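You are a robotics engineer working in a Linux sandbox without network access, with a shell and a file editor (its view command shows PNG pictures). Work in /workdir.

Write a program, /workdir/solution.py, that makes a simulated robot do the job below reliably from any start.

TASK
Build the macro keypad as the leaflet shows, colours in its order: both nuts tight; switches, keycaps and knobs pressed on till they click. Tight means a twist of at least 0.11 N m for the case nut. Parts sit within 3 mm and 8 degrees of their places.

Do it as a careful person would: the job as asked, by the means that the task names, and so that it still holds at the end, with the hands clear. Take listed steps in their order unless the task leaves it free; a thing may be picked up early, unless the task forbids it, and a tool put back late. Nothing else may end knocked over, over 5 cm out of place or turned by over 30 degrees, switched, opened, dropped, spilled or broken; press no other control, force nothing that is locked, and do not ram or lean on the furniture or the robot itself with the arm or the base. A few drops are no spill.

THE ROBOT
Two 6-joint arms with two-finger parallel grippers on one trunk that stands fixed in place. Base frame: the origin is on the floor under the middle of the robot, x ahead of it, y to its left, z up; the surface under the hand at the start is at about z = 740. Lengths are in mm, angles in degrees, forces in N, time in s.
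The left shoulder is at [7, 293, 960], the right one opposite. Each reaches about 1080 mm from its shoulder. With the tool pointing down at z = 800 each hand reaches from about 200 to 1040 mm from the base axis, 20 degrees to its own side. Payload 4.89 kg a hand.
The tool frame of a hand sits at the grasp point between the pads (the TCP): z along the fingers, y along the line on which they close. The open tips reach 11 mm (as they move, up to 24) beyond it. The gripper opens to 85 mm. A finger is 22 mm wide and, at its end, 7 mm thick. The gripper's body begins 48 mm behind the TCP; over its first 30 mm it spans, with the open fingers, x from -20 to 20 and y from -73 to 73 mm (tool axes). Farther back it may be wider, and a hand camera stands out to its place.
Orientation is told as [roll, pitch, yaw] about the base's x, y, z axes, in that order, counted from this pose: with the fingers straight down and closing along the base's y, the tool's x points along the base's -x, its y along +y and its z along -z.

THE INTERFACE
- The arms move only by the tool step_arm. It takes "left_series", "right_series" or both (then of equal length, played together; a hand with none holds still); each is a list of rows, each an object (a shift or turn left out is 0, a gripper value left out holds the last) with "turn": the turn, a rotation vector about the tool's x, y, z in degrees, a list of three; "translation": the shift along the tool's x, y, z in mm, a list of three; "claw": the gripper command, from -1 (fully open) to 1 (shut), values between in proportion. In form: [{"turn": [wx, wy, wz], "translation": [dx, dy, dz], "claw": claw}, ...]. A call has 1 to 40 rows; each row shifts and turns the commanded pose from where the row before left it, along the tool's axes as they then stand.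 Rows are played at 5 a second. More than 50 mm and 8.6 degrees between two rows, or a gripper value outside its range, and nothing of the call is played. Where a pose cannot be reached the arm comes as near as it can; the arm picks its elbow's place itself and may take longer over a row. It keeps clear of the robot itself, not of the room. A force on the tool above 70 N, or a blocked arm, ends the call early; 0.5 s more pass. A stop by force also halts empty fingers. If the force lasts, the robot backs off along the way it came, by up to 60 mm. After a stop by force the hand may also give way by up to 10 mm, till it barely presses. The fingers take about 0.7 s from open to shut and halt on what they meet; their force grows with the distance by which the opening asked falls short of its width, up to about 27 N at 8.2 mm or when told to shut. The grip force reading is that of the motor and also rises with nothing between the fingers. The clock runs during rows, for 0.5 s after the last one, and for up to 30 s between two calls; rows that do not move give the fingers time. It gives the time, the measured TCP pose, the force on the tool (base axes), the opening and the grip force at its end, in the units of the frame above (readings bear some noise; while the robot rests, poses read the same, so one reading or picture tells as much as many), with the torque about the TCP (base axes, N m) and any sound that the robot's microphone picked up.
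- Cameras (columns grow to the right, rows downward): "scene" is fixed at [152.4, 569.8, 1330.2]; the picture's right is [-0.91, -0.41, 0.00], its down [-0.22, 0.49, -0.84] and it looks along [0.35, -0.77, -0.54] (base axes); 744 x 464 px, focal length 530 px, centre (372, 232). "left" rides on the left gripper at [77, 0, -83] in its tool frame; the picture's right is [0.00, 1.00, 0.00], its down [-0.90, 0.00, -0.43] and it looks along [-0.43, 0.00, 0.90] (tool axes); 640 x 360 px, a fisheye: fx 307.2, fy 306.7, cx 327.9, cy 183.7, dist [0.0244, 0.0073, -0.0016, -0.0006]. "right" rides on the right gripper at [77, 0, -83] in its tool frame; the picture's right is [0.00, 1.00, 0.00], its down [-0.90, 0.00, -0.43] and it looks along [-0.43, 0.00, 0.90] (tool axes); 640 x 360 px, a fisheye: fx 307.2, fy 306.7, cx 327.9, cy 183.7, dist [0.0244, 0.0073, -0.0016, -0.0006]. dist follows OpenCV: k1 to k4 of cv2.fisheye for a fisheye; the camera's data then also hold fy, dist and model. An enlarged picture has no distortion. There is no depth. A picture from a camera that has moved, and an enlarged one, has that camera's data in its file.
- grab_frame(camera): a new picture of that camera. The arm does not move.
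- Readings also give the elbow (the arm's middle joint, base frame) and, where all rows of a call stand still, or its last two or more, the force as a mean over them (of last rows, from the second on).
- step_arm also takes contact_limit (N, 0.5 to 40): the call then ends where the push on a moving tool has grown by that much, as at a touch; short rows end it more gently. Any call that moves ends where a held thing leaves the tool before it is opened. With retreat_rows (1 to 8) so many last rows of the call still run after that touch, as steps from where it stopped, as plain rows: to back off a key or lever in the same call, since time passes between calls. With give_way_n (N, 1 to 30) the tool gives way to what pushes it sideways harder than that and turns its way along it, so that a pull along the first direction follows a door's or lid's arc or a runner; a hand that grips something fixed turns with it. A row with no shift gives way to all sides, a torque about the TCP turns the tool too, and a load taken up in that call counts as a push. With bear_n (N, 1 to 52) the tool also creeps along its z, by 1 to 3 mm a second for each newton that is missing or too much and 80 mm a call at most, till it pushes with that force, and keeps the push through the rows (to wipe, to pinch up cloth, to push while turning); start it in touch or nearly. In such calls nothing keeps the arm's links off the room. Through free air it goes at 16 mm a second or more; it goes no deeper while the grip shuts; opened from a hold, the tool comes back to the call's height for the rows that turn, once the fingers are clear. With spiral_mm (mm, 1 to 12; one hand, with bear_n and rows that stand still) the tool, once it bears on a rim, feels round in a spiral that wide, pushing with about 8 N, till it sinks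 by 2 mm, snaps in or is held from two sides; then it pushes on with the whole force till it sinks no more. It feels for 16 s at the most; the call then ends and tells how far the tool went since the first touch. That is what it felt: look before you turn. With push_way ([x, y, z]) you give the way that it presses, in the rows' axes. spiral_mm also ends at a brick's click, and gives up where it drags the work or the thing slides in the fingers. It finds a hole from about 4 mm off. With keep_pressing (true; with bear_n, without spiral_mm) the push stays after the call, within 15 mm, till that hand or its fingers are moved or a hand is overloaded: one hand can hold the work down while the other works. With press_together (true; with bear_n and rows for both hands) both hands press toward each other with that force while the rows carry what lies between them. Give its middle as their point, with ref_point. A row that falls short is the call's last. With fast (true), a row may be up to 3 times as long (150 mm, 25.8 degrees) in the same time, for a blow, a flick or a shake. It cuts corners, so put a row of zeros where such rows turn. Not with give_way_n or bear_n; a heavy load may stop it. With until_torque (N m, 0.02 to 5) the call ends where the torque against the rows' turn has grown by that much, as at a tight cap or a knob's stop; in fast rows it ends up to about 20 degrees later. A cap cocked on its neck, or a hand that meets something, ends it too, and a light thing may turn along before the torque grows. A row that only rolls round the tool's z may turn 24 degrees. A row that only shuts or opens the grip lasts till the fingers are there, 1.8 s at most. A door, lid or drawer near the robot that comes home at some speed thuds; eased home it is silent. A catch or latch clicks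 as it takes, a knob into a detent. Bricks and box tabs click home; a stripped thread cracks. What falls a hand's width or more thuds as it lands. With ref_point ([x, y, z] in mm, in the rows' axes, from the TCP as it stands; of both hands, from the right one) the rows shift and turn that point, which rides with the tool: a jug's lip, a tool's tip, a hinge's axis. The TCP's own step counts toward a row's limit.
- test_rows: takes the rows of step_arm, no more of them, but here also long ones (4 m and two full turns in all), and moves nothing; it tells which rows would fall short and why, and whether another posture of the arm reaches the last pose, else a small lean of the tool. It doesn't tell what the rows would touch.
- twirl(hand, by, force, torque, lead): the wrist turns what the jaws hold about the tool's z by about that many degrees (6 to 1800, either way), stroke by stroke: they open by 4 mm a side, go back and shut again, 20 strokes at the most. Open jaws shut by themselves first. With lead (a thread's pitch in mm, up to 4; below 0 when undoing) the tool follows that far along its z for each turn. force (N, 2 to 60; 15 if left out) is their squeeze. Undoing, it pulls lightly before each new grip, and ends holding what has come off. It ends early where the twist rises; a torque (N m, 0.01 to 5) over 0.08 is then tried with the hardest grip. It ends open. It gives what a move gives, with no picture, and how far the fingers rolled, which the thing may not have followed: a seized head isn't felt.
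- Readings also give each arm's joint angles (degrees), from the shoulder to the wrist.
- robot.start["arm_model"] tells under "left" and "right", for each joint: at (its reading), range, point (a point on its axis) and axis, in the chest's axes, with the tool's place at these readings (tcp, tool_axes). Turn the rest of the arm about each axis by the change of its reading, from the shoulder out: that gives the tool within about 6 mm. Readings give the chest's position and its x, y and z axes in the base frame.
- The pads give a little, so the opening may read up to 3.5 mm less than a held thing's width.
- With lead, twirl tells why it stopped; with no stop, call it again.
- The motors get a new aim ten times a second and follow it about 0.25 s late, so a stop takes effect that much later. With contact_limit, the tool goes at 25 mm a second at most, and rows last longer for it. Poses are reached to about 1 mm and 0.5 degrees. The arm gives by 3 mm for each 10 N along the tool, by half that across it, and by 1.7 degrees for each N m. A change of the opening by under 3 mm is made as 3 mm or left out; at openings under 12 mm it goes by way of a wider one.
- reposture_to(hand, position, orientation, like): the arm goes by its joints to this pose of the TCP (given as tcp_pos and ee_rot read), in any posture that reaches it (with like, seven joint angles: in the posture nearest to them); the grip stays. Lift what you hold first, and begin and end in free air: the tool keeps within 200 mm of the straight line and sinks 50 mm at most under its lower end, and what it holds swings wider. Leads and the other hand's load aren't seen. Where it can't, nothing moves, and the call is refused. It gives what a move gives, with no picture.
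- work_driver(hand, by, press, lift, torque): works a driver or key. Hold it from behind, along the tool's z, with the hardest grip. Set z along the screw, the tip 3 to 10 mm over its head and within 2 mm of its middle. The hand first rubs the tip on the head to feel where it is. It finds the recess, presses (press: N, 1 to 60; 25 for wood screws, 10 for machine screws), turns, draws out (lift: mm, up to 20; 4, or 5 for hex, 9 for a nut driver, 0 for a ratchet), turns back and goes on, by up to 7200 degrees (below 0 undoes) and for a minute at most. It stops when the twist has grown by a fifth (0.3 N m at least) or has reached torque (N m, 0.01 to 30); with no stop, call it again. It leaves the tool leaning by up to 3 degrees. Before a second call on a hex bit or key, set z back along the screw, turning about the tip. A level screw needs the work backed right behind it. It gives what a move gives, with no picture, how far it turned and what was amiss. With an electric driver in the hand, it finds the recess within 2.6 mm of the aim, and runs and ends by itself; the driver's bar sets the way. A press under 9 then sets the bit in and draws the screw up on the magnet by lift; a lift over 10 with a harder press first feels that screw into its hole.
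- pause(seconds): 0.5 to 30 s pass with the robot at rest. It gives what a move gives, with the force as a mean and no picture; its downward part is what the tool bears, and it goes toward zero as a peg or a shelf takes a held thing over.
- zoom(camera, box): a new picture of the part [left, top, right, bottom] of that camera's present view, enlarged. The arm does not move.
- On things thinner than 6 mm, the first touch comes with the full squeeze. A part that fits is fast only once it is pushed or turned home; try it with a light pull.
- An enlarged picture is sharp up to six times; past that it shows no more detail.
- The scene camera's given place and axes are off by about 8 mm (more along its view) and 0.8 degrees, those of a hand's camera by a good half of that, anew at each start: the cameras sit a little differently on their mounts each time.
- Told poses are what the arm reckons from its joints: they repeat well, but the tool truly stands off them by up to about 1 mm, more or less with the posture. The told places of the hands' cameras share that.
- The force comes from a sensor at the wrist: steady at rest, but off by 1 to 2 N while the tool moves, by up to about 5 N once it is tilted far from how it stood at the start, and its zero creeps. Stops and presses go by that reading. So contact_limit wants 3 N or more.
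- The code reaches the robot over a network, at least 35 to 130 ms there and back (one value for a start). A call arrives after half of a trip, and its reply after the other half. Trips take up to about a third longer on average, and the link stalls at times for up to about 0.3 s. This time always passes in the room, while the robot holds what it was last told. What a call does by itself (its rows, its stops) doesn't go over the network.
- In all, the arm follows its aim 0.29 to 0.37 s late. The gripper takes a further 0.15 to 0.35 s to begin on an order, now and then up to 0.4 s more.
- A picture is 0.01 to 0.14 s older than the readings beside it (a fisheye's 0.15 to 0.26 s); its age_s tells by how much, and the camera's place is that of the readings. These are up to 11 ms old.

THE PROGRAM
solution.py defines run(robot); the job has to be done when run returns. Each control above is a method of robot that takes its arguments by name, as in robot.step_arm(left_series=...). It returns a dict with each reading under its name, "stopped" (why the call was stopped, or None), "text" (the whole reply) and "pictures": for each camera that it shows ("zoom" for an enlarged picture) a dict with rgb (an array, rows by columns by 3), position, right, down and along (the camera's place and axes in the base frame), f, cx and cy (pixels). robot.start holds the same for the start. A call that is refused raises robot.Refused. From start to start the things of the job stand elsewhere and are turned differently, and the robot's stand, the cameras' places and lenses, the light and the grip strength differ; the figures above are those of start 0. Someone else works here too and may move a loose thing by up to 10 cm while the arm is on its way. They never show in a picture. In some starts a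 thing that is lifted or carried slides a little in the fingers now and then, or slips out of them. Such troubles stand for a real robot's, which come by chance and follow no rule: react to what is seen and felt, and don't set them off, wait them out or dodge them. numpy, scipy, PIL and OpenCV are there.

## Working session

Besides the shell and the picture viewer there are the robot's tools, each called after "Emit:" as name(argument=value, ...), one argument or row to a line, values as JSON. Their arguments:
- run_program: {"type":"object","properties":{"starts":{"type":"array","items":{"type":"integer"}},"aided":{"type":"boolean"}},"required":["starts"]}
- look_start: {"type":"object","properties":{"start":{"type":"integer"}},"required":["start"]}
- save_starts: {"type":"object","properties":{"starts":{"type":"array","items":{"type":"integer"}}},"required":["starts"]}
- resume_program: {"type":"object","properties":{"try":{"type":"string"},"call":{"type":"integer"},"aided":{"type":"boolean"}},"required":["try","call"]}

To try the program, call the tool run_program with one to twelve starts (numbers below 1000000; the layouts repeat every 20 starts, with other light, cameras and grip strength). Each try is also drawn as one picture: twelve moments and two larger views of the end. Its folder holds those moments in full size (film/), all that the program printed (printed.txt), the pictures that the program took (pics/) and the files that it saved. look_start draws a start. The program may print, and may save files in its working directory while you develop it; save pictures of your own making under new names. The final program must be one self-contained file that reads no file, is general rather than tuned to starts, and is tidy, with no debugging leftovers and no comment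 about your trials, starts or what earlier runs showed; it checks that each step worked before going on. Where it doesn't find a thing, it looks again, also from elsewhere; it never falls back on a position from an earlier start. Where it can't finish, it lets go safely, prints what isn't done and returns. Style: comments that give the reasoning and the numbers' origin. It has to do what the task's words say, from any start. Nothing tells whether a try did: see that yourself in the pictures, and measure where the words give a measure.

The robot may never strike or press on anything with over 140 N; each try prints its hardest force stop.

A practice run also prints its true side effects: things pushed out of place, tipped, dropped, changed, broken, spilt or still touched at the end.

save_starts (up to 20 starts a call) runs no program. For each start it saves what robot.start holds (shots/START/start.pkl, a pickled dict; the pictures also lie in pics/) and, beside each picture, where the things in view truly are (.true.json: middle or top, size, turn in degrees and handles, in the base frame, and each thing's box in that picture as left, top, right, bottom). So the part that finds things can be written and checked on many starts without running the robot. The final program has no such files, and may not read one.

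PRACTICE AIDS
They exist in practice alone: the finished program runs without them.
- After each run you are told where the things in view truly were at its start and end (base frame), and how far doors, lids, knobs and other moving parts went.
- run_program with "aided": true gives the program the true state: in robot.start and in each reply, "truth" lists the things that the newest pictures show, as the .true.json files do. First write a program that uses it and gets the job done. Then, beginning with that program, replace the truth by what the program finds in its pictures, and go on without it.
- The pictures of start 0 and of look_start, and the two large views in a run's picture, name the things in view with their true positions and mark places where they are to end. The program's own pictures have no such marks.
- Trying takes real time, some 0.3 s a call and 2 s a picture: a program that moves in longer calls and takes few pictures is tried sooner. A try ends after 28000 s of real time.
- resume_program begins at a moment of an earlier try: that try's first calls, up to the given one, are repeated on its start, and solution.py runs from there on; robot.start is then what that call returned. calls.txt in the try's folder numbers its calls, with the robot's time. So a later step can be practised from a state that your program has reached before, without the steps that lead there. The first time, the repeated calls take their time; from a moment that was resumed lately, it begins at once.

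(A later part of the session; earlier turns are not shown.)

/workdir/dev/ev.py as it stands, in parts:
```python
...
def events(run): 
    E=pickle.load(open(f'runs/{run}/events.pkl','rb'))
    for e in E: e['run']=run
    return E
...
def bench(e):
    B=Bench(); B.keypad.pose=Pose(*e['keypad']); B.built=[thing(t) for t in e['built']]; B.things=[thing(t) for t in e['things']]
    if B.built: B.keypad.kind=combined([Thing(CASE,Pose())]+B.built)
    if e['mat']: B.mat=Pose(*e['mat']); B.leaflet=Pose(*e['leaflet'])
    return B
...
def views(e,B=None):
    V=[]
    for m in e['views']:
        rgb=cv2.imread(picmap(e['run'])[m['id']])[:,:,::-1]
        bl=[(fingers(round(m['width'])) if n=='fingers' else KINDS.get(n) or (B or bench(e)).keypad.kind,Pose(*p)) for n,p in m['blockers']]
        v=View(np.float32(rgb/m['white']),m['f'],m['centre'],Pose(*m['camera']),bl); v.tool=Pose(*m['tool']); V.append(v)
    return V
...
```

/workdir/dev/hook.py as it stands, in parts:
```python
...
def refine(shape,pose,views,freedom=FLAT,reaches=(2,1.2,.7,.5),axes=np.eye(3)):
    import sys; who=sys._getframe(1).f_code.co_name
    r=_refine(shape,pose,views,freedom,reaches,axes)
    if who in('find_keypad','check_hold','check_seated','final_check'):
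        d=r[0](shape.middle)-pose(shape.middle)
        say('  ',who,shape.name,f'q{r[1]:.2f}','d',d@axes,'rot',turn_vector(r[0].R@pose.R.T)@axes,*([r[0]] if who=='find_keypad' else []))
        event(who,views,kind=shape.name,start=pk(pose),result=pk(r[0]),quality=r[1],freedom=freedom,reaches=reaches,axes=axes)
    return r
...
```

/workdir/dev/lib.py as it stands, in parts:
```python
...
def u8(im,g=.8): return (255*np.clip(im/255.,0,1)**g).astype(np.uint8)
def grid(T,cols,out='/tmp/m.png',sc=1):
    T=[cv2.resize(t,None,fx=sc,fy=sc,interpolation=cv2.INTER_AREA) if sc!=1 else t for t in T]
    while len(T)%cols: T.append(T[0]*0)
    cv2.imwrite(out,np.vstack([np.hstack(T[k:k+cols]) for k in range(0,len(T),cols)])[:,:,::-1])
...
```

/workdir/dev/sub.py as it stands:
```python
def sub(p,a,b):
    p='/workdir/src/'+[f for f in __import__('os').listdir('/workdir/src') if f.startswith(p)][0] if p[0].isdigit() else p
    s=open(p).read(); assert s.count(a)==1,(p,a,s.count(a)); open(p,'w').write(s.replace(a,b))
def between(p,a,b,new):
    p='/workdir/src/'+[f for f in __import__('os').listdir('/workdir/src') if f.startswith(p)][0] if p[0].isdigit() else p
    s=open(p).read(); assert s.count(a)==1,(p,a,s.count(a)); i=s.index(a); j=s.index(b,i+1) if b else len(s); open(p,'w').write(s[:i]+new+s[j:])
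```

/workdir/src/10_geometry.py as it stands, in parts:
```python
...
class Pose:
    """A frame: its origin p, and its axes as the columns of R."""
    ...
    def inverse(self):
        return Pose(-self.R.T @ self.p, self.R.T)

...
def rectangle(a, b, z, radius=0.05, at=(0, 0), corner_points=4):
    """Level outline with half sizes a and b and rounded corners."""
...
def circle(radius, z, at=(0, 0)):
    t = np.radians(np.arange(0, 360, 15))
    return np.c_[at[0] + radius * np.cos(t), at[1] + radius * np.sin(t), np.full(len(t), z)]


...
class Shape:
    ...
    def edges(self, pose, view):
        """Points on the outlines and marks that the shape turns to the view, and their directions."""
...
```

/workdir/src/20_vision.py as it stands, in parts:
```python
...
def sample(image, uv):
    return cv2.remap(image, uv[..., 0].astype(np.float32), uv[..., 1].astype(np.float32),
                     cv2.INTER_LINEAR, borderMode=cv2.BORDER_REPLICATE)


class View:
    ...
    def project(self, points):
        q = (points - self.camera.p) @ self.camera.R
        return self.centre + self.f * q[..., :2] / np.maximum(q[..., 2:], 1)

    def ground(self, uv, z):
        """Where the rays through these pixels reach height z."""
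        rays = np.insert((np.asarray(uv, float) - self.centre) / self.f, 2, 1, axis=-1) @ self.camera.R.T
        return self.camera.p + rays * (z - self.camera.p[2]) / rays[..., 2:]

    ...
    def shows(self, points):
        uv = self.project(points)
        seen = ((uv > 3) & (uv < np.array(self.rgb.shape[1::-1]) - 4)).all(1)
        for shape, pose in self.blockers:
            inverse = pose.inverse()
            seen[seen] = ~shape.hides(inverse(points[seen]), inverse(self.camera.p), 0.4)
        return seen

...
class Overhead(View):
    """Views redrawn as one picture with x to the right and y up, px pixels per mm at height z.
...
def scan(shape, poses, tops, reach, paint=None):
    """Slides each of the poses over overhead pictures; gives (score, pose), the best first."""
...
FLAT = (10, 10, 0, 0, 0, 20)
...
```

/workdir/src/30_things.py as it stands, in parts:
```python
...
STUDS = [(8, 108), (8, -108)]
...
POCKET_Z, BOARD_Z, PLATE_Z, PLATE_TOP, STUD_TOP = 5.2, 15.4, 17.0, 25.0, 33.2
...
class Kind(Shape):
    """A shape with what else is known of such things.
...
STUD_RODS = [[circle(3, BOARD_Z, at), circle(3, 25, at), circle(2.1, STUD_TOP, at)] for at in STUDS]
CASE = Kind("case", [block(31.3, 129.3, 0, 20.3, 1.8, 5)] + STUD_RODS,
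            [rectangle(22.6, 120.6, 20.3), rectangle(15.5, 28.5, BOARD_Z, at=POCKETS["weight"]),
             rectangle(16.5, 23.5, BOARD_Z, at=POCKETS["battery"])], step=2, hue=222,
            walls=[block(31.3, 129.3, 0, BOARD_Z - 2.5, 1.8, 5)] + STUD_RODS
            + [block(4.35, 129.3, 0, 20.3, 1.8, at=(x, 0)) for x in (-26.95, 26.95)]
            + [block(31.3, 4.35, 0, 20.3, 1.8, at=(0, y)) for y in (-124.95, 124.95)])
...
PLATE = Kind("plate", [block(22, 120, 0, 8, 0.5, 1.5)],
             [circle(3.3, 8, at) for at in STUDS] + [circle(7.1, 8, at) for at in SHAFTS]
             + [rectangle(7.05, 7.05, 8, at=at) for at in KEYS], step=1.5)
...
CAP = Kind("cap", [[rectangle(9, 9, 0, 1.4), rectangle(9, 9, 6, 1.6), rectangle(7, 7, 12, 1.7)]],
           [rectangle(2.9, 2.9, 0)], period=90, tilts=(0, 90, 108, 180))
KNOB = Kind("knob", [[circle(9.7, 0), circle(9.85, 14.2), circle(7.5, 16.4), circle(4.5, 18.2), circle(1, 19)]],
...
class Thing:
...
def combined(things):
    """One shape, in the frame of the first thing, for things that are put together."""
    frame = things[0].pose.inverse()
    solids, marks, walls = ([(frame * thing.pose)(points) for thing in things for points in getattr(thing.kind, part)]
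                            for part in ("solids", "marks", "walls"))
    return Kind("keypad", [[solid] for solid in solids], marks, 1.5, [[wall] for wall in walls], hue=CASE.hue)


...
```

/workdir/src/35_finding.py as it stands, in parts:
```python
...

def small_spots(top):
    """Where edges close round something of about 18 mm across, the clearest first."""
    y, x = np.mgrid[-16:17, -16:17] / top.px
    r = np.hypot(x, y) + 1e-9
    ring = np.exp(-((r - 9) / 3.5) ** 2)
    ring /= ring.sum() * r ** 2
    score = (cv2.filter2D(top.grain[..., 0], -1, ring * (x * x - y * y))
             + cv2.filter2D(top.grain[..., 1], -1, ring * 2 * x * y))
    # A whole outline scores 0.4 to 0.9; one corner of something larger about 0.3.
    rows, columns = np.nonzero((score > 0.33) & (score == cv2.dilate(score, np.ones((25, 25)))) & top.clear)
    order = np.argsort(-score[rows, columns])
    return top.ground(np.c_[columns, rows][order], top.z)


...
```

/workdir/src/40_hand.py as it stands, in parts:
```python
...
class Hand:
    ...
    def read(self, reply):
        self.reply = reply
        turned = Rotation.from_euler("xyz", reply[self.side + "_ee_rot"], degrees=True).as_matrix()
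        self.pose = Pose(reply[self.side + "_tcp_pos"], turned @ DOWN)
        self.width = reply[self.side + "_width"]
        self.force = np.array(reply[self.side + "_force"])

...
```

Emit:
run_program(
  starts=[3,9],
)

```text
start 3: the program ran to its end; ended at 623 s after 322 calls; force stops 0; side effects: none; picture: runs/021_start3/film.png
truly, at the start (base frame, mm): brass weight middle [785.0, -10.0, 753.0], turned 176.0 degrees; battery pack middle [870.0, 227.0, 753.0], turned -111.0 degrees; circuit board middle [801.0, -47.0, 769.0], turned -90.0 degrees; switch plate middle [879.0, -47.0, 752.0], turned -90.0 degrees; case nut middle [874.0, -201.0, 756.0], turned -33.0 degrees; case nut middle [880.0, -363.0, 756.0], turned -99.0 degrees; keypad switch middle [711.0, 267.0, 757.0], turned 130.0 degrees; keypad switch middle [681.0, 117.0, 757.0], turned -10.0 degrees; keypad switch middle [715.0, 117.0, 757.0], turned 141.0 degrees; keypad switch middle [625.0, 244.0, 757.0], turned -26.0 degrees; keypad switch middle [585.0, 124.0, 749.0], turned 51.0 degrees; keypad switch middle [625.0, 175.0, 757.0], turned 151.0 degrees; red blank keycap middle [619.0, -109.0, 754.0], turned -23.0 degrees; orange blank keycap middle [466.0, -267.0, 746.0], turned -131.0 degrees; yellow blank keycap middle [651.0, -175.0, 754.0], turned 130.0 degrees; green blank keycap middle [625.0, -343.0, 754.0], turned -127.0 degrees
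truly, at the end (base frame, mm): brass weight middle [709.0, -1.0, 758.0], turned -90.0 degrees; battery pack middle [708.0, -91.0, 758.0], turned -90.0 degrees; circuit board middle [708.0, -46.0, 774.0], turned -90.0 degrees; switch plate middle [708.0, -46.0, 769.0], turned -90.0 degrees; case nut middle [717.0, 62.0, 781.0], turned -58.0 degrees; case nut middle [642.0, 58.0, 756.0], turned -66.0 degrees; keypad switch middle [711.0, 267.0, 757.0], turned 130.0 degrees; keypad switch middle [681.0, 117.0, 757.0], turned -10.0 degrees; keypad switch middle [715.0, 117.0, 757.0], turned 141.0 degrees; keypad switch middle [625.0, 244.0, 757.0], turned -26.0 degrees; keypad switch middle [585.0, 124.0, 749.0], turned 51.0 degrees; keypad switch middle [625.0, 175.0, 757.0], turned 151.0 degrees; red blank keycap middle [619.0, -109.0, 754.0], turned -23.0 degrees; orange blank keycap middle [466.0, -267.0, 746.0], turned -131.0 degrees; yellow blank keycap middle [651.0, -175.0, 754.0], turned 130.0 degrees; green blank keycap middle [625.0, -343.0, 754.0], turned -127.0 degrees
nut, attempt 1: the nut isn't home
nut, attempt 2: the nut doesn't go in
nut, attempt 3: the nut doesn't go in
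Stopped because the nut doesn't go in. Not built in: nut, nut, switch, switch, switch, switch, switch, switch, red cap, orange cap, yellow cap, green cap, blue cap, white cap, knob, knob.
built 4 sim 623.2

start 9: the program ran to its end; ended at 1308 s after 628 calls; force stops 0; side effects: none; picture: runs/021_start9/film.png
truly, at the start (base frame, mm): brass weight middle [735.0, -119.0, 753.0], turned 113.0 degrees; battery pack middle [846.0, 101.0, 753.0], turned 71.0 degrees; circuit board middle [793.0, 15.0, 769.0], turned 77.0 degrees; switch plate middle [829.0, -147.0, 752.0], turned -90.0 degrees; case nut middle [753.0, -318.0, 756.0], turned 4.0 degrees; case nut middle [821.0, -447.0, 756.0], turned -46.0 degrees; keypad switch middle [480.0, -32.0, 749.0], turned -9.0 degrees; keypad switch middle [615.0, 180.0, 757.0], turned 2.0 degrees; keypad switch middle [576.0, 174.0, 757.0], turned -128.0 degrees; keypad switch middle [554.0, 62.0, 749.0], turned 175.0 degrees; keypad switch middle [685.0, 176.0, 757.0], turned -41.0 degrees; keypad switch middle [577.0, -58.0, 757.0], turned -73.0 degrees; red blank keycap middle [648.0, -392.0, 754.0], turned -22.0 degrees; orange blank keycap middle [559.0, -206.0, 750.0], turned 92.0 degrees; yellow blank keycap middle [572.0, -445.0, 754.0], turned 143.0 degrees; green blank keycap middle [540.0, -357.0, 746.0], turned 176.0 degrees
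truly, at the end (base frame, mm): brass weight middle [658.0, -102.0, 758.0], turned 90.0 degrees; battery pack middle [659.0, -192.0, 758.0], turned -90.0 degrees; circuit board middle [658.0, -146.0, 774.0], turned -90.0 degrees; switch plate middle [659.0, -147.0, 769.0], turned -90.0 degrees; case nut middle [667.0, -39.0, 781.0], turned -44.0 degrees; case nut middle [666.0, -255.0, 781.0], turned -53.0 degrees; keypad switch middle [659.0, -105.0, 774.0], turned -90.0 degrees; keypad switch middle [659.0, -162.0, 774.0], turned 0.0 degrees; keypad switch middle [659.0, -124.0, 774.0], turned -180.0 degrees; keypad switch middle [659.0, -86.0, 774.0], turned 0.0 degrees; keypad switch middle [659.0, -143.0, 774.0], turned -90.0 degrees; keypad switch middle [659.0, -67.0, 774.0], turned 0.0 degrees; red blank keycap middle [659.0, -67.0, 786.0], turned 90.0 degrees; orange blank keycap middle [659.0, -86.0, 786.0], turned -1.0 degrees; yellow blank keycap middle [659.0, -105.0, 786.0], turned 90.0 degrees; green blank keycap middle [458.0, -310.0, 746.0], turned -180.0 degrees
green cap, attempt 1: the green cap couldn't be brought into a good hold
green cap, attempt 2: the green cap couldn't be brought into a good hold
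green cap, attempt 3: the green cap couldn't be brought into a good hold
Stopped because the green cap couldn't be brought into a good hold. Not built in: green cap, blue cap, white cap, knob, knob.
built 15 sim 1308.4
```

```bash
cd /workdir; cut -c1-130 runs/021_start3/log.txt | sed -n 28,92p | grep -v "feel left.*stop" 
```

```text
   165 c99    feel left -0.1 F [ 0.9  0.1 -0.4] off [-0.15 -0.24] 
   168 c102    find_keypad keypad q0.62 d [ 0.07 -0.08  0.  ] rot [-0.   -0.    0.02] [708.1 -46.9 748.2] y0.1 t0.0
   168 c102    check_seated battery q0.80 d [-0.37  0.39 -0.08] rot [ 0.08 -0.52  0.12]
   168 c102 TAKE board
   172 c108    fit board [553.5 -49.1 740.2] y0.1 t0.0 q0.54 d [ 0.72  0.6  -1.64]
   172 c108   pick board left [553.6 -95.1 775.7] y0.1 t0.0 w 6 gap 4 risk 4.4
   178 c110    feel left 0.2 F [ 0.5 -0.1 -0.1] off [ 0.   -0.39] 
   181 c112    picked w 5.5
   184 c115    find_keypad keypad q0.59 d [-0.1   0.34  0.  ] rot [-0.   -0.   -0.05] [708.  -46.6 748.2] y0.0 t0.0
   184 c117    check_hold board q0.64 d [-0.63 -0.14  0.22] rot [-0.09  0.36 -0.09]
   189 c120    feel left 0.0 F [ 0.6  0.3 -0.3] off [-0.39 -0.07] 
   193 c124    check_seated board q0.72 d [ 0.14 -0.14  0.66] rot [-0.04  1.02 -0.07]
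   193 c124 TAKE plate
   205 c132    fit plate [879.  -46.  748.2] y-0.1 t0.0 q0.62 d [0.39 0.42 0.  ]
   205 c132   pick plate right [879.  -46.  774.3] y89.9 t0.0 w 44 gap 4 risk 3.4
   210 c134    feel left 0.5 F [ 0.2  0.6 -1. ] off [-0.31 -0.14] 
   213 c136    picked w 43.9
   215 c139    find_keypad keypad q0.67 d [-0.16  0.32  0.  ] rot [-0.    0.   -0.01] [707.9 -46.2 748.2] y0.0 t0.0
   215 c141    check_hold plate q0.73 d [-0.02 -0.03  0.2 ] rot [ 0.13  0.2  -0.06]
   221 c144    feel left 0.7 F [ 0.4  0.6 -2.1] off [ 0.84 -0.39] 
   224 c148    check_seated plate q0.64 d [-0.08  0.53  0.31] rot [-0.01 -0.12  0.02]
   224 c148 TAKE nut
   230 c152    fit nut [ 874.2 -200.4  748.2] y-4.0 t0.0 s1.59 d [ 0.12 -0.11 -0.  ] 0.5s
   230 c152   pick nut right [ 874.2 -200.4  780.6] y26.0 t0.0 w 17.8 gap 4 risk 3.0
   234 c154    feel left -0.0 F [ 0.2  0.7 -0.5] off [-0.6   0.18] 
   237 c156    picked w 17.9
   240 c158    find_keypad keypad q0.51 d [ 1.54  0.23 -0.  ] rot [-0.   -0.    0.08] [709.4 -46.  748.2] y0.1 t0.0
   240 c159    check_hold nut q0.84 d [-0.04 -0.02  0.07] rot [ 0.1   0.29 -0.03]
   307 c162    ! twirl None 1050.0
   370 c163    ! twirl None 900.0
   404 c164    ! twirl the twist at the wrist rose to the torque asked for 201.0
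   406 c166    find_keypad keypad q0.53 d [ 0.9  0.5 -0. ] rot [-0.    0.    0.06] [710.3 -45.5 748.2] y0.1 t0.0
   406 c166    check_seated nut q0.69 d [-0.22 -0.29 -3.54] rot [ 0.01  0.34 -0.06]
   406 c166 TROUBLE the nut isn't home
   420 c185 survey [708.  -45.8 748.2] y0.1 t0.0 {'kno': 2, 'nut': 1, 'yel': 1, 'swi': 6, 'ora': 1, 'red': 1, 'gre': 1, 'blu': 1, 
   420 c185 TAKE nut
   442 c190    fit nut [ 880.3 -362.3  748.2] y4.9 t0.0 s1.72 d [-0.1   0.15  0.  ] 0.4s
   442 c190   pick nut right [ 880.3 -362.3  780.6] y-10.1 t0.0 w 17.8 gap 4 risk 3.0
   447 c192    feel left 0.4 F [ 0.2  1.3 -0.3] off [ 0.12 -0.2 ] 
   450 c194    picked w 17.9
   453 c196    find_keypad keypad q0.44 d [ 2.19 -0.05 -0.  ] rot [-0.   -0.    0.84] [710.2 -45.8 748.2] y0.9 t0.0
   453 c197    check_hold nut q0.84 d [-0.07 -0.04 -0.01] rot [-0.04  0.69 -0.04]
   500 c236 TROUBLE the nut doesn't go in
   503 c238   set down nut [643.3  57.2 748.2] y45.0 t0.0 tool [643.3  57.2 781.1] y30.0 t0.0
   509 c241    feel left 0.0 F [ 0.8  1.3 -1.5] off [-0.29  0.3 ] 
   527 c262 survey [708.4 -45.7 748.2] y-0.1 t0.0 {'kno': 2, 'ora': 1, 'nut': 1, 'yel': 1, 'swi': 6, 'gre': 1, 'red': 1, 'blu': 1,
   527 c262 TAKE nut
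   550 c267    fit nut [643.3  56.1 748.2] y1.9 t0.0 s1.61 d [1.86 0.86 0.  ] 0.5s
   550 c267   pick nut left [643.3  56.1 780.6] y-28.1 t0.0 w 17.8 gap 4 risk 3.0
   555 c269    feel left -0.5 F [0.6 0.5 0. ] off [0.19 0.47] 
   558 c271    picked w 17.2
```

```bash
cd /workdir; cut -c1-130 runs/021_start9/log.txt | awk '/TAKE nut/{f=1} f' | grep -v -e "picked w" -e "find_keypad" | head -125
```

```text
   198 c130 TAKE nut
   203 c134    fit nut [ 753.2 -318.   748.2] y5.7 t0.0 s1.70 d [-0.28  0.49 -0.  ] 0.5s
   203 c134   pick nut right [ 753.2 -318.   780.6] y35.7 t0.0 w 17.8 gap 4 risk 3.1
   208 c136    feel left -0.2 F [-0.3  0.7  1. ] off [-0.58  0.44] 
   214 c141    check_hold nut q0.84 d [0.17 0.01 0.13] rot [0.02 0.44 0.03]
   218 c143    feel left 1.5 F [-0.8 -0.5  0.9] off [ 0.08 -0.35] stop
   282 c144    ! twirl None 1040.0
   344 c145    ! twirl None 900.0
   380 c146    ! twirl the twist at the wrist rose to the torque asked for 247.0
   382 c148    check_seated nut q0.73 d [-0.05  0.27 -0.76] rot [-0.81  0.77  0.02]
   382 c148 TAKE nut
   387 c152    fit nut [ 820.9 -446.1  748.2] y-3.2 t0.0 s1.62 d [-0.39  1.25 -0.  ] 0.5s
   387 c152   pick nut right [ 820.9 -446.1  780.6] y-18.2 t0.0 w 17.8 gap 4 risk 3.0
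   392 c154    feel left -0.4 F [ 0.2 -0.4  0.8] off [ 0.56 -0.32] 
   398 c159    check_hold nut q0.82 d [-0.27  0.04  0.06] rot [0.23 0.49 0.04]
   401 c161    feel left 1.6 F [0.  0.3 0.5] off [-0.35 -0.16] stop
   466 c162    ! twirl None 1050.0
   528 c163    ! twirl None 900.0
   564 c164    ! twirl the twist at the wrist rose to the torque asked for 252.0
   566 c166    check_seated nut q0.76 d [ 0.08 -0.21 -1.33] rot [-0.04  1.14  0.12]
   566 c166 TAKE switch
   570 c170    fit switch [577.  -59.3 749.4] y106.3 t6.2 s1.33 d [ 0.44 -1.35  1.16] 1.8s
   570 c170   pick switch right [577.2 -55.6 783.5] y16.3 t6.2 w 14 gap 4 risk 3.8
   581 c172    feel left -0.1 F [-0.3  0.   0.4] off [-0.22 -0.19] 
   584 c174   set down switch [533.9 -55.3 740.3] y120.0 t0.0 tool [533.7 -55.4 774.5] y30.0 t0.0
   589 c177    feel left 1.8 F [-0.9 -0.1  5.3] off [0.28 0.05] 
   596 c183    fit switch [534.  -53.8 740.2] y30.9 t0.0 s1.55 d [-0.19  1.37  0.  ] 1.9s
   596 c183   pick switch right [534.  -53.8 774.5] y30.9 t0.0 w 14 gap 4 risk 3.8
   602 c185    feel left -0.1 F [-0.2  0.4  0.8] off [0.51 0.47] 
   608 c190    check_hold switch q0.85 d [-0.07 -0.04  0.01] rot [ 0.15 -0.85 -0.13]
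   612 c192    feel left 1.5 F [-0.4 -0.5  3.4] off [0.31 0.24] 
   613 c193    ! step_arm None heard: snap 
   613 c193    press True sank 3.2 F [-6.6 -2.8 23.2]
   617 c196    check_seated switch q0.86 d [-0.19 -0.    0.65] rot [-0.16 -0.19  0.11]
   617 c196 TAKE switch
   622 c200    fit switch [553.8  62.2 740.2] y85.1 t0.0 s1.51 d [ 0.59 -0.71 -0.  ] 1.9s
   622 c200   pick switch right [554.1  64.7 774.5] y85.1 t0.0 w 14 gap 4 risk 4.0
   628 c202    feel left 0.2 F [0.2 0.  0.5] off [ 0.5 -0.1] 
   636 c207    check_hold switch q0.85 d [-0.35  0.01 -0.07] rot [ 0.12 -0.88 -0.11]
   640 c209    feel left 1.4 F [ 0.3 -0.2  1.8] off [0.32 0.05] stop
   642 c210    ! step_arm None heard: snap 
   642 c210    press True sank 3.3 F [-5.8 -2.5 21.5]
   645 c213    check_seated switch q0.85 d [-0.19 -0.05  0.61] rot [0.1  0.08 0.07]
   645 c213 TAKE switch
   651 c217    fit switch [480.1 -32.3 740.2] y80.9 t0.0 s1.54 d [ 0.67 -0.64  0.  ] 1.8s
   651 c217   pick switch right [482.6 -32.7 774.5] y-9.1 t0.0 w 14 gap 4 risk 3.9
   657 c219    feel left 0.2 F [-0.3  0.1  1.1] off [0.03 0.24] 
   664 c224    check_hold switch q0.86 d [-0.22  0.   -0.06] rot [ 0.17 -0.9  -0.09]
   668 c226    feel left 1.3 F [-0.8 -1.   4.5] off [-0.08 -0.07] 
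   669 c227    ! step_arm None heard: snap 
   669 c227    press True sank 3.1 F [-6.9 -2.7 21.7]
   673 c230    check_seated switch q0.84 d [-0.02 -0.03  0.32] rot [ 0.06  0.06 -0.11]
   673 c230 TAKE switch
   684 c236    fit switch [576.2 174.6 748.2] y51.3 t0.0 s1.51 d [ 1.15 -0.51 -0.  ] 1.7s
   684 c236   pick switch left [578.2 173.1 782.5] y-38.7 t0.0 w 14 gap 4 risk 3.9
   690 c238    feel left 0.6 F [ 0.2 -0.5  0.3] off [-0.01 -0.05] 
   696 c243    check_hold switch q0.85 d [-0.08 -0.03  0.03] rot [ 0.01 -0.67 -0.07]
   699 c245    feel left 1.3 F [0.  0.1 2.8] off [-0.23 -0.25] 
   701 c246    ! step_arm None heard: snap 
   701 c246    press True sank 4.0 F [-6.3  1.9 21.9]
   704 c249    check_seated switch q0.86 d [ 0.02 -0.01  0.21] rot [0.08 0.07 0.06]
   704 c249 TAKE switch
   709 c253    fit switch [685.3 176.3 748.2] y48.4 t0.0 s1.55 d [ 1.07 -1.09 -0.  ] 1.8s
   709 c253   pick switch left [687.1 174.6 782.5] y-41.6 t0.0 w 14 gap 4 risk 3.9
   715 c255    feel left -0.1 F [ 0.6  0.  -0.2] off [ 0.49 -0.16] 
   722 c260    check_hold switch q0.84 d [ 0.25 -0.03  0.13] rot [-0.03 -1.24  0.02]
   725 c262    feel left 1.3 F [ 0.2 -0.1  2.6] off [-0.1   0.19] 
   727 c263    ! step_arm None heard: snap 
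   727 c263    press True sank 3.5 F [-2.4  1.5 21.9]
   730 c266    check_seated switch q0.84 d [ 0.02 -0.02  0.13] rot [ 0.16 -0.07 -0.26]
   730 c266 TAKE switch
   735 c270    fit switch [615.  180.6 748.2] y1.9 t0.0 s1.55 d [ 0.89 -0.67 -0.  ] 2.2s
   735 c270   pick switch left [615.1 178.1 782.5] y-88.1 t0.0 w 14 gap 4 risk 4.1
   741 c272    feel left 0.2 F [-0.2 -1.   0.3] off [ 0.49 -0.41] 
   747 c277    check_hold switch q0.84 d [-0.29 -0.01 -0.02] rot [-0.01 -0.88 -0.03]
   751 c279    feel left 1.4 F [ 0.5 -0.8  2.3] off [-0.03 -0.15] 
   753 c280    ! step_arm None heard: snap 
   753 c280    press True sank 3.7 F [-5.7  1.2 22.2]
   756 c283    check_seated switch q0.88 d [ 0.09 -0.05  0.2 ] rot [ 0.14  0.09 -0.1 ]
   756 c283 TAKE red cap
   767 c289    fit cap [ 648.6 -392.2  748.2] y67.9 t0.0 s1.73 d [ 0.22 -0.07 -0.  ] 1.1s
   767 c289   pick red cap right [ 648.6 -392.2  774.1] y-22.1 t0.0 w 18 gap 4 risk 3.1
   772 c291    feel left -0.4 F [ 0.  -0.4  0.9] off [0.51 0.24] 
   780 c296    check_hold cap q0.87 d [-0.05  0.02  0.  ] rot [-0.16 -1.2   0.23]
   783 c298    feel left 0.6 F [-0.3  0.9  1.6] off [0.16 0.3 ] 
   785 c299    ! step_arm None heard: snap 
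   785 c299    press True sank 1.6 F [-4.2 -1.7 21.1]
   788 c302    check_seated cap q0.71 d [-0.1   0.06 -0.21] rot [-0.35  0.2   0.16]
   788 c302 TAKE orange cap
   794 c306    fit cap [ 561.2 -206.   744.7] y-180.0 t27.8 s1.57 d [-2.73 -1.59  3.8 ] 1.1s
   794 c306   pick orange cap right [ 548.1 -206.5  769.3] y0.0 t28.0 w 18.0 gap 4 risk 3.0
   804 c308    feel left -0.4 F [2.  1.3 0.8] off [-0.15 -0.26] 
   807 c310   set down orange cap [ 519.2 -235.4  740.7] y-180.0 t0.3 tool [ 519.1 -235.4  768.1] y0.0 t0.0
   812 c313    feel left 0.3 F [0.1 0.  2.6] off [0.13 0.28] 
   818 c319    fit cap [ 519.9 -235.5  740.2] y-0.3 t0.0 s1.74 d [ 0.53  0.19 -0.  ] 1.1s
   818 c319   pick orange cap right [ 522.4 -235.6  766.1] y-0.3 t0.0 w 18 gap 4 risk 3.0
   823 c321    feel left 0.2 F [ 0.  -0.2  0.5] off [-0.51 -0.26] 
   830 c326    check_hold cap q0.89 d [0.08 0.   0.08] rot [-0.07 -0.88  0.13]
   834 c328    feel left 0.9 F [0.4 0.3 0.9] off [-0.18 -0.24] 
   835 c329    ! step_arm None heard: snap 
   835 c329    press True sank 1.6 F [-7.2 -2.6 24.4]
   839 c332    check_seated cap q0.81 d [-0.2  -0.34 -0.37] rot [-0.65 -0.09 -0.14]
   839 c332 TAKE yellow cap
   844 c336    fit cap [ 572.8 -445.   748.2] y52.8 t0.0 s1.69 d [ 0.6   0.01 -0.  ] 1.3s
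   844 c336   pick yellow cap right [ 574.8 -446.5  774.1] y-37.2 t0.0 w 18 gap 4 risk 3.1
   849 c338    feel left 0.1 F [-0.3 -0.1  0.8] off [-0.04  0.05] 
   856 c343    check_hold cap q0.90 d [-0.08  0.04  0.1 ] rot [-0.01 -0.92  0.04]
   859 c345    feel left 0.9 F [ 0.  -0.1  3.4] off [0.05 0.33] 
   861 c346    ! step_arm None heard: snap 
   861 c346    press True sank 1.3 F [-5.4 -2.5 24.3]
   864 c349    check_seated cap q0.81 d [-0.14 -0.32 -0.63] rot [-0.69 -0.06 -0.16]
   864 c349 TAKE green cap
   869 c353    fit cap [ 541.6 -357.   743.5] y-94.5 t12.9 s1.40 d [-2.35  1.22  3.1 ] 1.1s
   869 c353   pick green cap right [ 537.9 -356.   769. ] y-4.5 t7.2 w 18.0 gap 4 risk 3.0
   877 c355    feel left 0.1 F [ 1.1 -0.1  0.5] off [-0.2   0.26] 
   879 c357   set down green cap [ 505.  -310.4  741.1] y-90.0 t5.8 tool [ 504.2 -310.4  767. ] y0.0 t0.0
   884 c360    feel left 3.4 F [0.8 0.5 1.1] off [0.28 0.35] stop
   890 c366    fit cap [ 505.4 -310.5  744.6] y179.7 t12.5 s1.51 d [-0.63  0.32  4.27] 1.1s
   890 c366   pick green cap right [ 501.7 -310.2  770.2] y-0.3 t7.0 w 18.0 gap 4 risk 3.0
   897 c368    feel left -0.1 F [1.3 0.  0.2] off [0.13 0.13] 
   900 c370   set down green cap [ 504.4 -265.4  741.1] y-180.0 t5.5 tool [ 504.1 -265.4  766.9] y0.0 t0.0
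   904 c373    feel left 4.3 F [1.2 0.3 2.3] off [0.56 0.25] stop
   910 c379    fit cap [ 503.5 -265.7  745.5] y179.7 t10.9 s1.51 d [-1.95  0.05  5.16] 1.0s
   910 c379   pick green cap right [ 500.  -265.4  771.1] y-0.3 t7.0 w 18.0 gap 4 risk 3.0
   918 c381    feel left -0.2 F [0.6 0.  0.9] off [0.22 0.14] 
```

```bash
cd /workdir; export OMP_NUM_THREADS=1 OPENBLAS_NUM_THREADS=1; python dev/ev.py 640 021_3:158,196; cp /tmp/m.png /tmp/m1.png;  python dev/ev.py 400 021_9:170,306,353,366
```

```text
(no output)
```

View /tmp/m1.png

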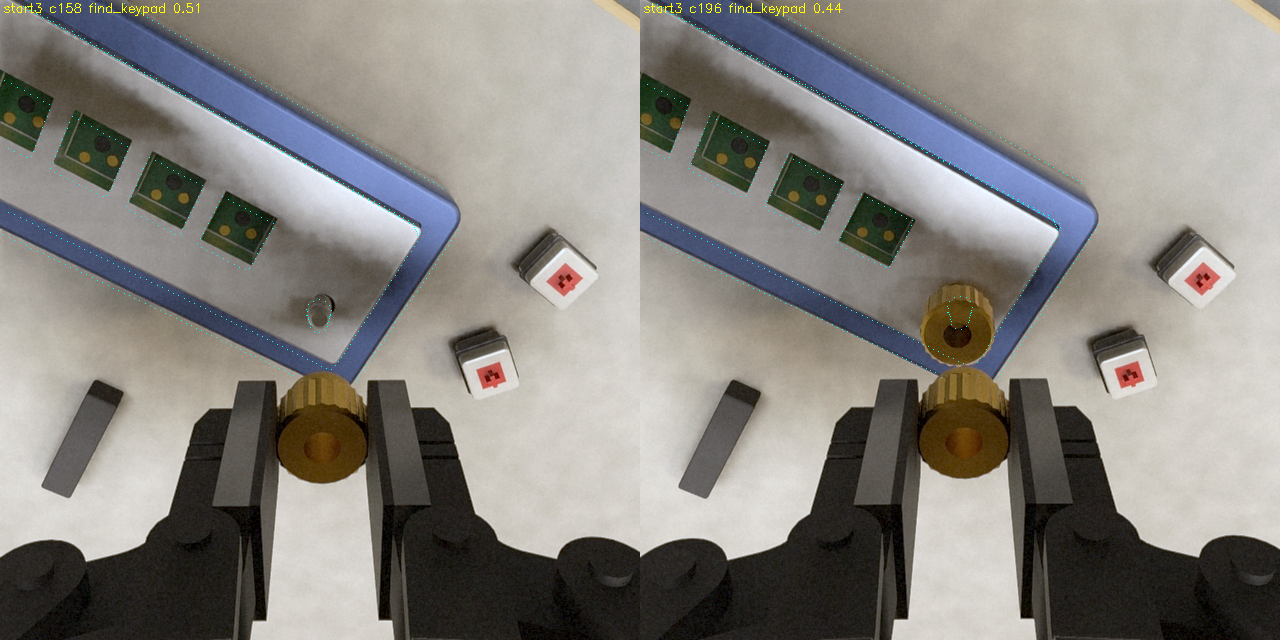

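View /tmp/m.png

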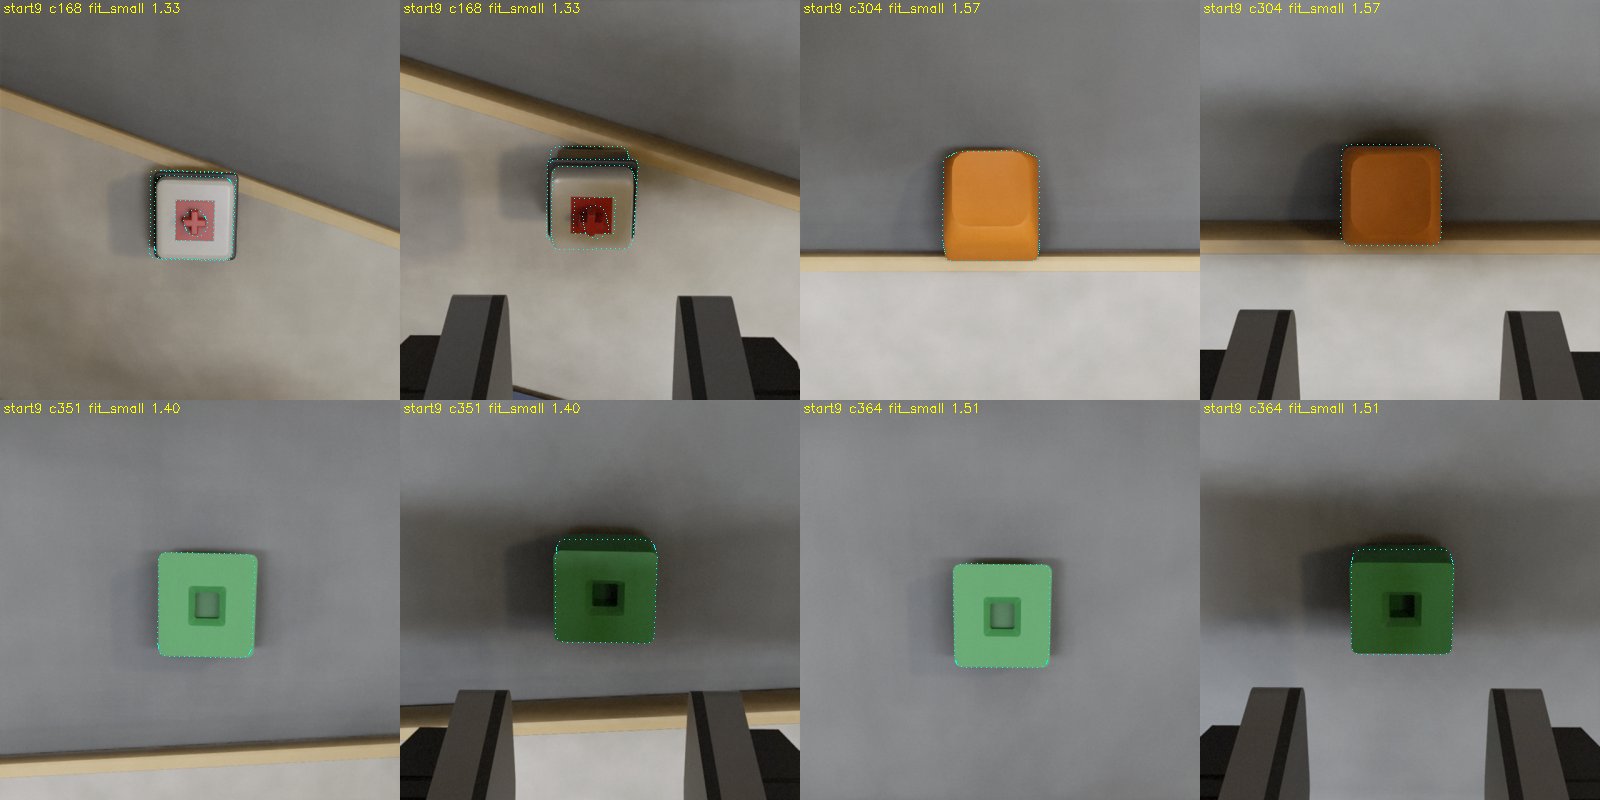

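```bash
cd /workdir; export OMP_NUM_THREADS=1 OPENBLAS_NUM_THREADS=1; python - <<'E'
exec(open('dev/sub.py').read())
sub('30','''           [rectangle(2.9, 2.9, 0)], period''','''           [rectangle(3.3, 3.3, 0, 0.5), rectangle(9, 9, 0, 1.4), rectangle(7, 7, 12, 1.7)], period''')
sub('30','''             [circle(3.3, 8, at) for at in STUDS] + [circle(7.1''','''             [rectangle(21.75, 119.75, 7.85)] + [circle(3.3, 8, at) for at in STUDS] + [circle(7.1''')
sub('35','''def small_spots(''','''def fit_keypad(keypad, views, near):
    """The keypad's pose near a point, and the quality. Its many parallel edges want a scan first."""
    tops = [Overhead([view], near, 90, keypad.pose.p[2] + PLATE_TOP, 2.0) for view in views]
    starts = (keypad.pose, scan(keypad.kind, [keypad.pose], tops, 6)[0][1])
    return max((refine(keypad.kind, start, views, FLAT, reaches) for start in starts
                for reaches in ((0.7, 0.5, 0.5), (1.5, 1, 0.7, 0.5))), key=lambda fit: fit[1])


def small_spots(''')
E
cat > /tmp/t4.py <<'E'
exec(open('/workdir/dev/ev.py').read())
for run in ('021_start3','021_start9'):
    for e in events(run):
        if e['tag']=='find_keypad':
            t0=time.time(); B=bench(e); V=views(e,B); near=V[0].ground(np.array([320,320.]),770)
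            if len(V)>1: near=B.keypad.pose.p
            p,q=fit_keypad(B.keypad,V,near); o=Pose(*e['result'])
            print(e['views'][-1]['id'],len(B.built),p.p[:2].round(1),round(p.yaw,2),round(q,2),'| old',o.p[:2].round(1),round(e['quality'],2),round(time.time()-t0,1))
E
python /tmp/t4.py
```

```text
78 0 [708.2 -46.3] 0.01 0.71 | old [708.2 -46.3] 0.72 0.1
85 0 [708.5 -46.8] 0.2 0.69 | old [708.2 -46.8] 0.67 0.1
95 1 [708.1 -46.9] 0.05 0.7 | old [708.1 -46.8] 0.69 0.1
102 1 [708.1 -47. ] 0.32 0.67 | old [708.1 -46.9] 0.62 0.1
115 2 [708.  -46.5] 0.02 0.59 | old [708.  -46.6] 0.59 0.2
139 3 [707.9 -46.2] 0.01 0.67 | old [707.9 -46.2] 0.67 0.3
158 4 [707.5 -46. ] -0.01 0.53 | old [709.4 -46. ] 0.51 0.2
166 4 [707.4 -45.5] -0.55 0.62 | old [710.3 -45.5] 0.53 0.2
196 4 [707.6 -45.9] -0.43 0.54 | old [710.2 -45.8] 0.44 0.2
273 4 [707.8 -46.3] -0.61 0.46 | old [708.3 -46.3] 0.45 0.2
43 0 [ 658.1 -146.5] -0.05 0.76 | old [ 658.1 -146.5] 0.76 0.1
50 0 [ 658.3 -146.7] -0.05 0.72 | old [ 658.3 -146.7] 0.72 0.1
77 1 [ 658.3 -146. ] 0.13 0.74 | old [ 658.3 -146. ] 0.74 0.1
84 1 [ 658.2 -145.9] 0.17 0.69 | old [ 658.2 -145.9] 0.69 0.1
99 2 [ 658.  -146.3] -0.13 0.68 | old [ 658.  -146.3] 0.67 0.3
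121 3 [ 658.1 -146.4] -0.14 0.67 | old [ 658.1 -146.4] 0.67 0.3
140 4 [ 658.  -147.2] -0.06 0.66 | old [ 658.  -147.2] 0.65 0.2
148 4 [ 657.8 -147.1] -0.2 0.71 | old [ 657.9 -147.1] 0.73 0.2
158 5 [ 658.4 -147.1] 0.15 0.63 | old [ 658.6 -146.9] 0.6 0.2
166 5 [ 658.4 -146.7] -0.07 0.69 | old [ 658.5 -146.8] 0.67 0.2
189 6 [ 657.7 -147.3] -0.16 0.64 | old [ 657.5 -147.3] 0.63 0.2
196 6 [ 658.4 -147.3] -0.08 0.66 | old [ 658.2 -147.2] 0.64 0.2
206 7 [ 658.3 -147.2] -0.17 0.67 | old [ 658.3 -147.3] 0.66 0.3
213 7 [ 658.3 -147.2] -0.25 0.75 | old [ 658.2 -147.1] 0.74 0.3
223 8 [ 658.3 -147. ] -0.14 0.63 | old [ 658.2 -147. ] 0.61 0.3
230 8 [ 658.3 -147.4] -0.2 0.67 | old [ 658.2 -147.4] 0.72 0.3
242 9 [ 658.1 -146.7] -0.14 0.65 | old [ 658.2 -146.7] 0.65 0.3
249 9 [ 658.4 -146.5] 0.23 0.72 | old [ 658.4 -146.5] 0.73 0.3
259 10 [ 658.2 -146.6] -0.15 0.64 | old [ 658.3 -146.6] 0.63 0.3
266 10 [ 658.5 -146.5] 0.2 0.69 | old [ 658.5 -146.5] 0.69 0.3
276 11 [ 658.4 -146.5] -0.17 0.62 | old [ 658.5 -146.5] 0.62 0.4
283 11 [ 658.6 -146.3] -0.07 0.68 | old [ 658.6 -146.3] 0.69 0.3
295 12 [ 658.4 -147. ] 0.04 0.6 | old [ 658.3 -147. ] 0.61 0.4
302 12 [ 658.2 -147.2] -0.3 0.65 | old [ 658.1 -147.2] 0.65 0.4
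325 13 [ 658.4 -147.4] -0.19 0.6 | old [ 658.3 -147.6] 0.59 0.4
332 13 [ 658.5 -147.5] -0.27 0.65 | old [ 658.4 -147.6] 0.64 0.4
342 14 [ 658.7 -147.2] -0.26 0.6 | old [ 658.7 -147.3] 0.59 0.4
349 14 [ 658.5 -147.3] -0.24 0.62 | old [ 658.4 -147.5] 0.61 0.4
```

```bash
cd /workdir; export OMP_NUM_THREADS=1 OPENBLAS_NUM_THREADS=1; cat > /tmp/t5.py <<'E'
exec(open('/workdir/dev/ev.py').read())
T=[]
for run,i in (('021_start3',158),('021_start9',295)):
    e=[e for e in events(run) if e['tag']=='find_keypad' and e['views'][-1]['id']==i][0]
    B=bench(e); V=views(e,B); p,q=fit_keypad(B.keypad,V,V[0].ground(np.array([320,320.]),770)); v=V[0]
    im=cv2.resize(u8(v.rgb,.7),None,fx=2,fy=2,interpolation=cv2.INTER_CUBIC); P=B.keypad.kind.edges(p,v)[0]
    for u in (v.project(P[v.shows(P)])+.5)*2-.5: cv2.circle(im,tuple(np.round(u).astype(int)),1,(255,0,0),-1)
    T.append(im[:800,150:1000])
grid(T,2)
E
python /tmp/t5.py
```

```text
(no output)
```

View /tmp/m.png

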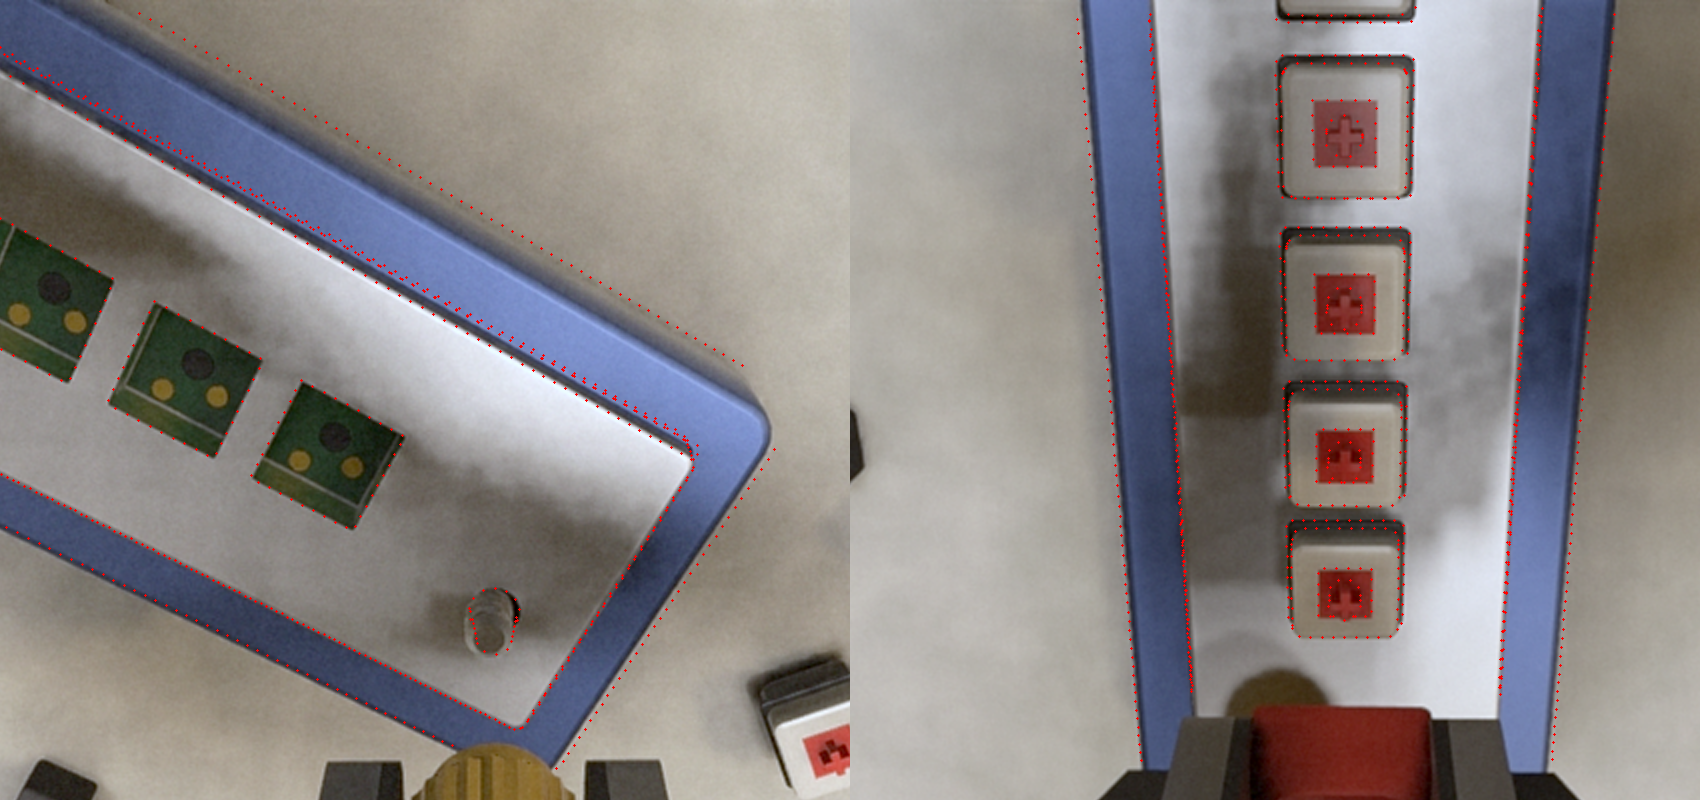

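```bash
cd /workdir; export OMP_NUM_THREADS=1 OPENBLAS_NUM_THREADS=1; cat > /tmp/t5.py <<'E'
exec(open('/workdir/dev/ev.py').read())
# support function of the case profile: for each view of a long side, the grazing ray's line in the (x,z) plane
rows=[]
for run in ('021_start3','021_start9'):
    E=events(run); ref=None
    for e in E:
        if e['tag'] in('find_keypad','survey'):
            B=bench(e); V=views(e,B); pose=B.keypad.pose
            if e['tag']=='survey' and not e['mat']: continue
            if e['tag']=='find_keypad':
                if len(B.built)>=4:
                    sh=combined([Thing(Kind('x',[[circle(1,0),circle(1,1)]]),Pose())]+B.built[3:])
                else: sh=Kind('x',STUD_RODS,CASE.marks,step=1,walls=[[w] for w in CASE.walls]) if len(B.built)<3 else None
                if sh is None: continue
                pose,q=refine(sh,fit_keypad(B.keypad,V,V[0].ground(np.array([320,320.]),770))[0],V,FLAT,(1,.7,.5,.5,.5))
            else: continue
            for v in V:
                eye=pose.inverse()(v.camera.p)
                for ax,h in ((0,31.3),(1,129.3)):
                  for s in (1,-1):
                    offs=[]
                    for t in (np.arange(-110,111,4) if ax==0 else np.arange(-22,23,2)):
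                        k=np.arange(-12,14,.1); P=np.zeros((len(k),3)); P[:,ax]=s*(h+k); P[:,1-ax]=t; P[:,2]=10; W=pose(P)
                        if not v.shows(W[::20]).all(): continue
                        c=sample(v.rgb,v.project(W)[:,None])[:,0]; b=(c[:,2]-c[:,0])/(c.sum(1)+20); b=cv2.GaussianBlur(b[:,None],(0,0),2)[:,0]
                        thr=(np.percentile(b,90)+np.median(b[-30:]))/2
                        i=np.nonzero(b>thr)[0]
                        if len(i) and b.max()>.08: offs.append(h+k[i[-1]])
                    if len(offs)>5:
                        x=np.median(offs); sl=(s*eye[ax]-x)/(eye[2]-10); rows.append((ax,sl,x))
rows=np.array(rows)
for ax in (0,1):
    r=rows[rows[:,0]==ax]; r=r[np.argsort(r[:,1])]; print(ax,' '.join(f'{a:.2f}:{b:.1f}' for a,b in r[::1+(ax==0),1:]))
E
python /tmp/t5.py
```

```text
0 -0.73:37.4 -0.71:37.2 -0.61:36.2 -0.59:36.2 -0.57:36.5 -0.51:36.0 -0.35:34.0 -0.34:33.9 -0.32:33.8 -0.30:33.8 -0.23:32.7 -0.22:32.6 -0.21:32.8 -0.21:32.5 -0.21:32.7 -0.21:32.7 -0.21:32.5 -0.21:32.3 -0.20:32.4 -0.20:32.5 -0.20:32.4 -0.20:32.3 -0.19:32.4 -0.19:32.2 -0.19:32.3 -0.19:32.1 -0.18:32.1 -0.18:31.9 -0.11:31.7 -0.11:31.4 -0.08:31.4 -0.07:31.3 0.16:29.2 0.20:30.2 0.22:30.1 0.28:29.9 0.30:30.2
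1 -1.14:139.2 -1.13:139.8 -0.86:137.3 -0.81:136.6 -0.57:134.2 -0.47:133.4 -0.34:131.2 -0.33:131.0 -0.31:131.8 -0.23:131.0 -0.22:130.1 -0.14:129.6 -0.03:128.4 -0.01:128.4
```

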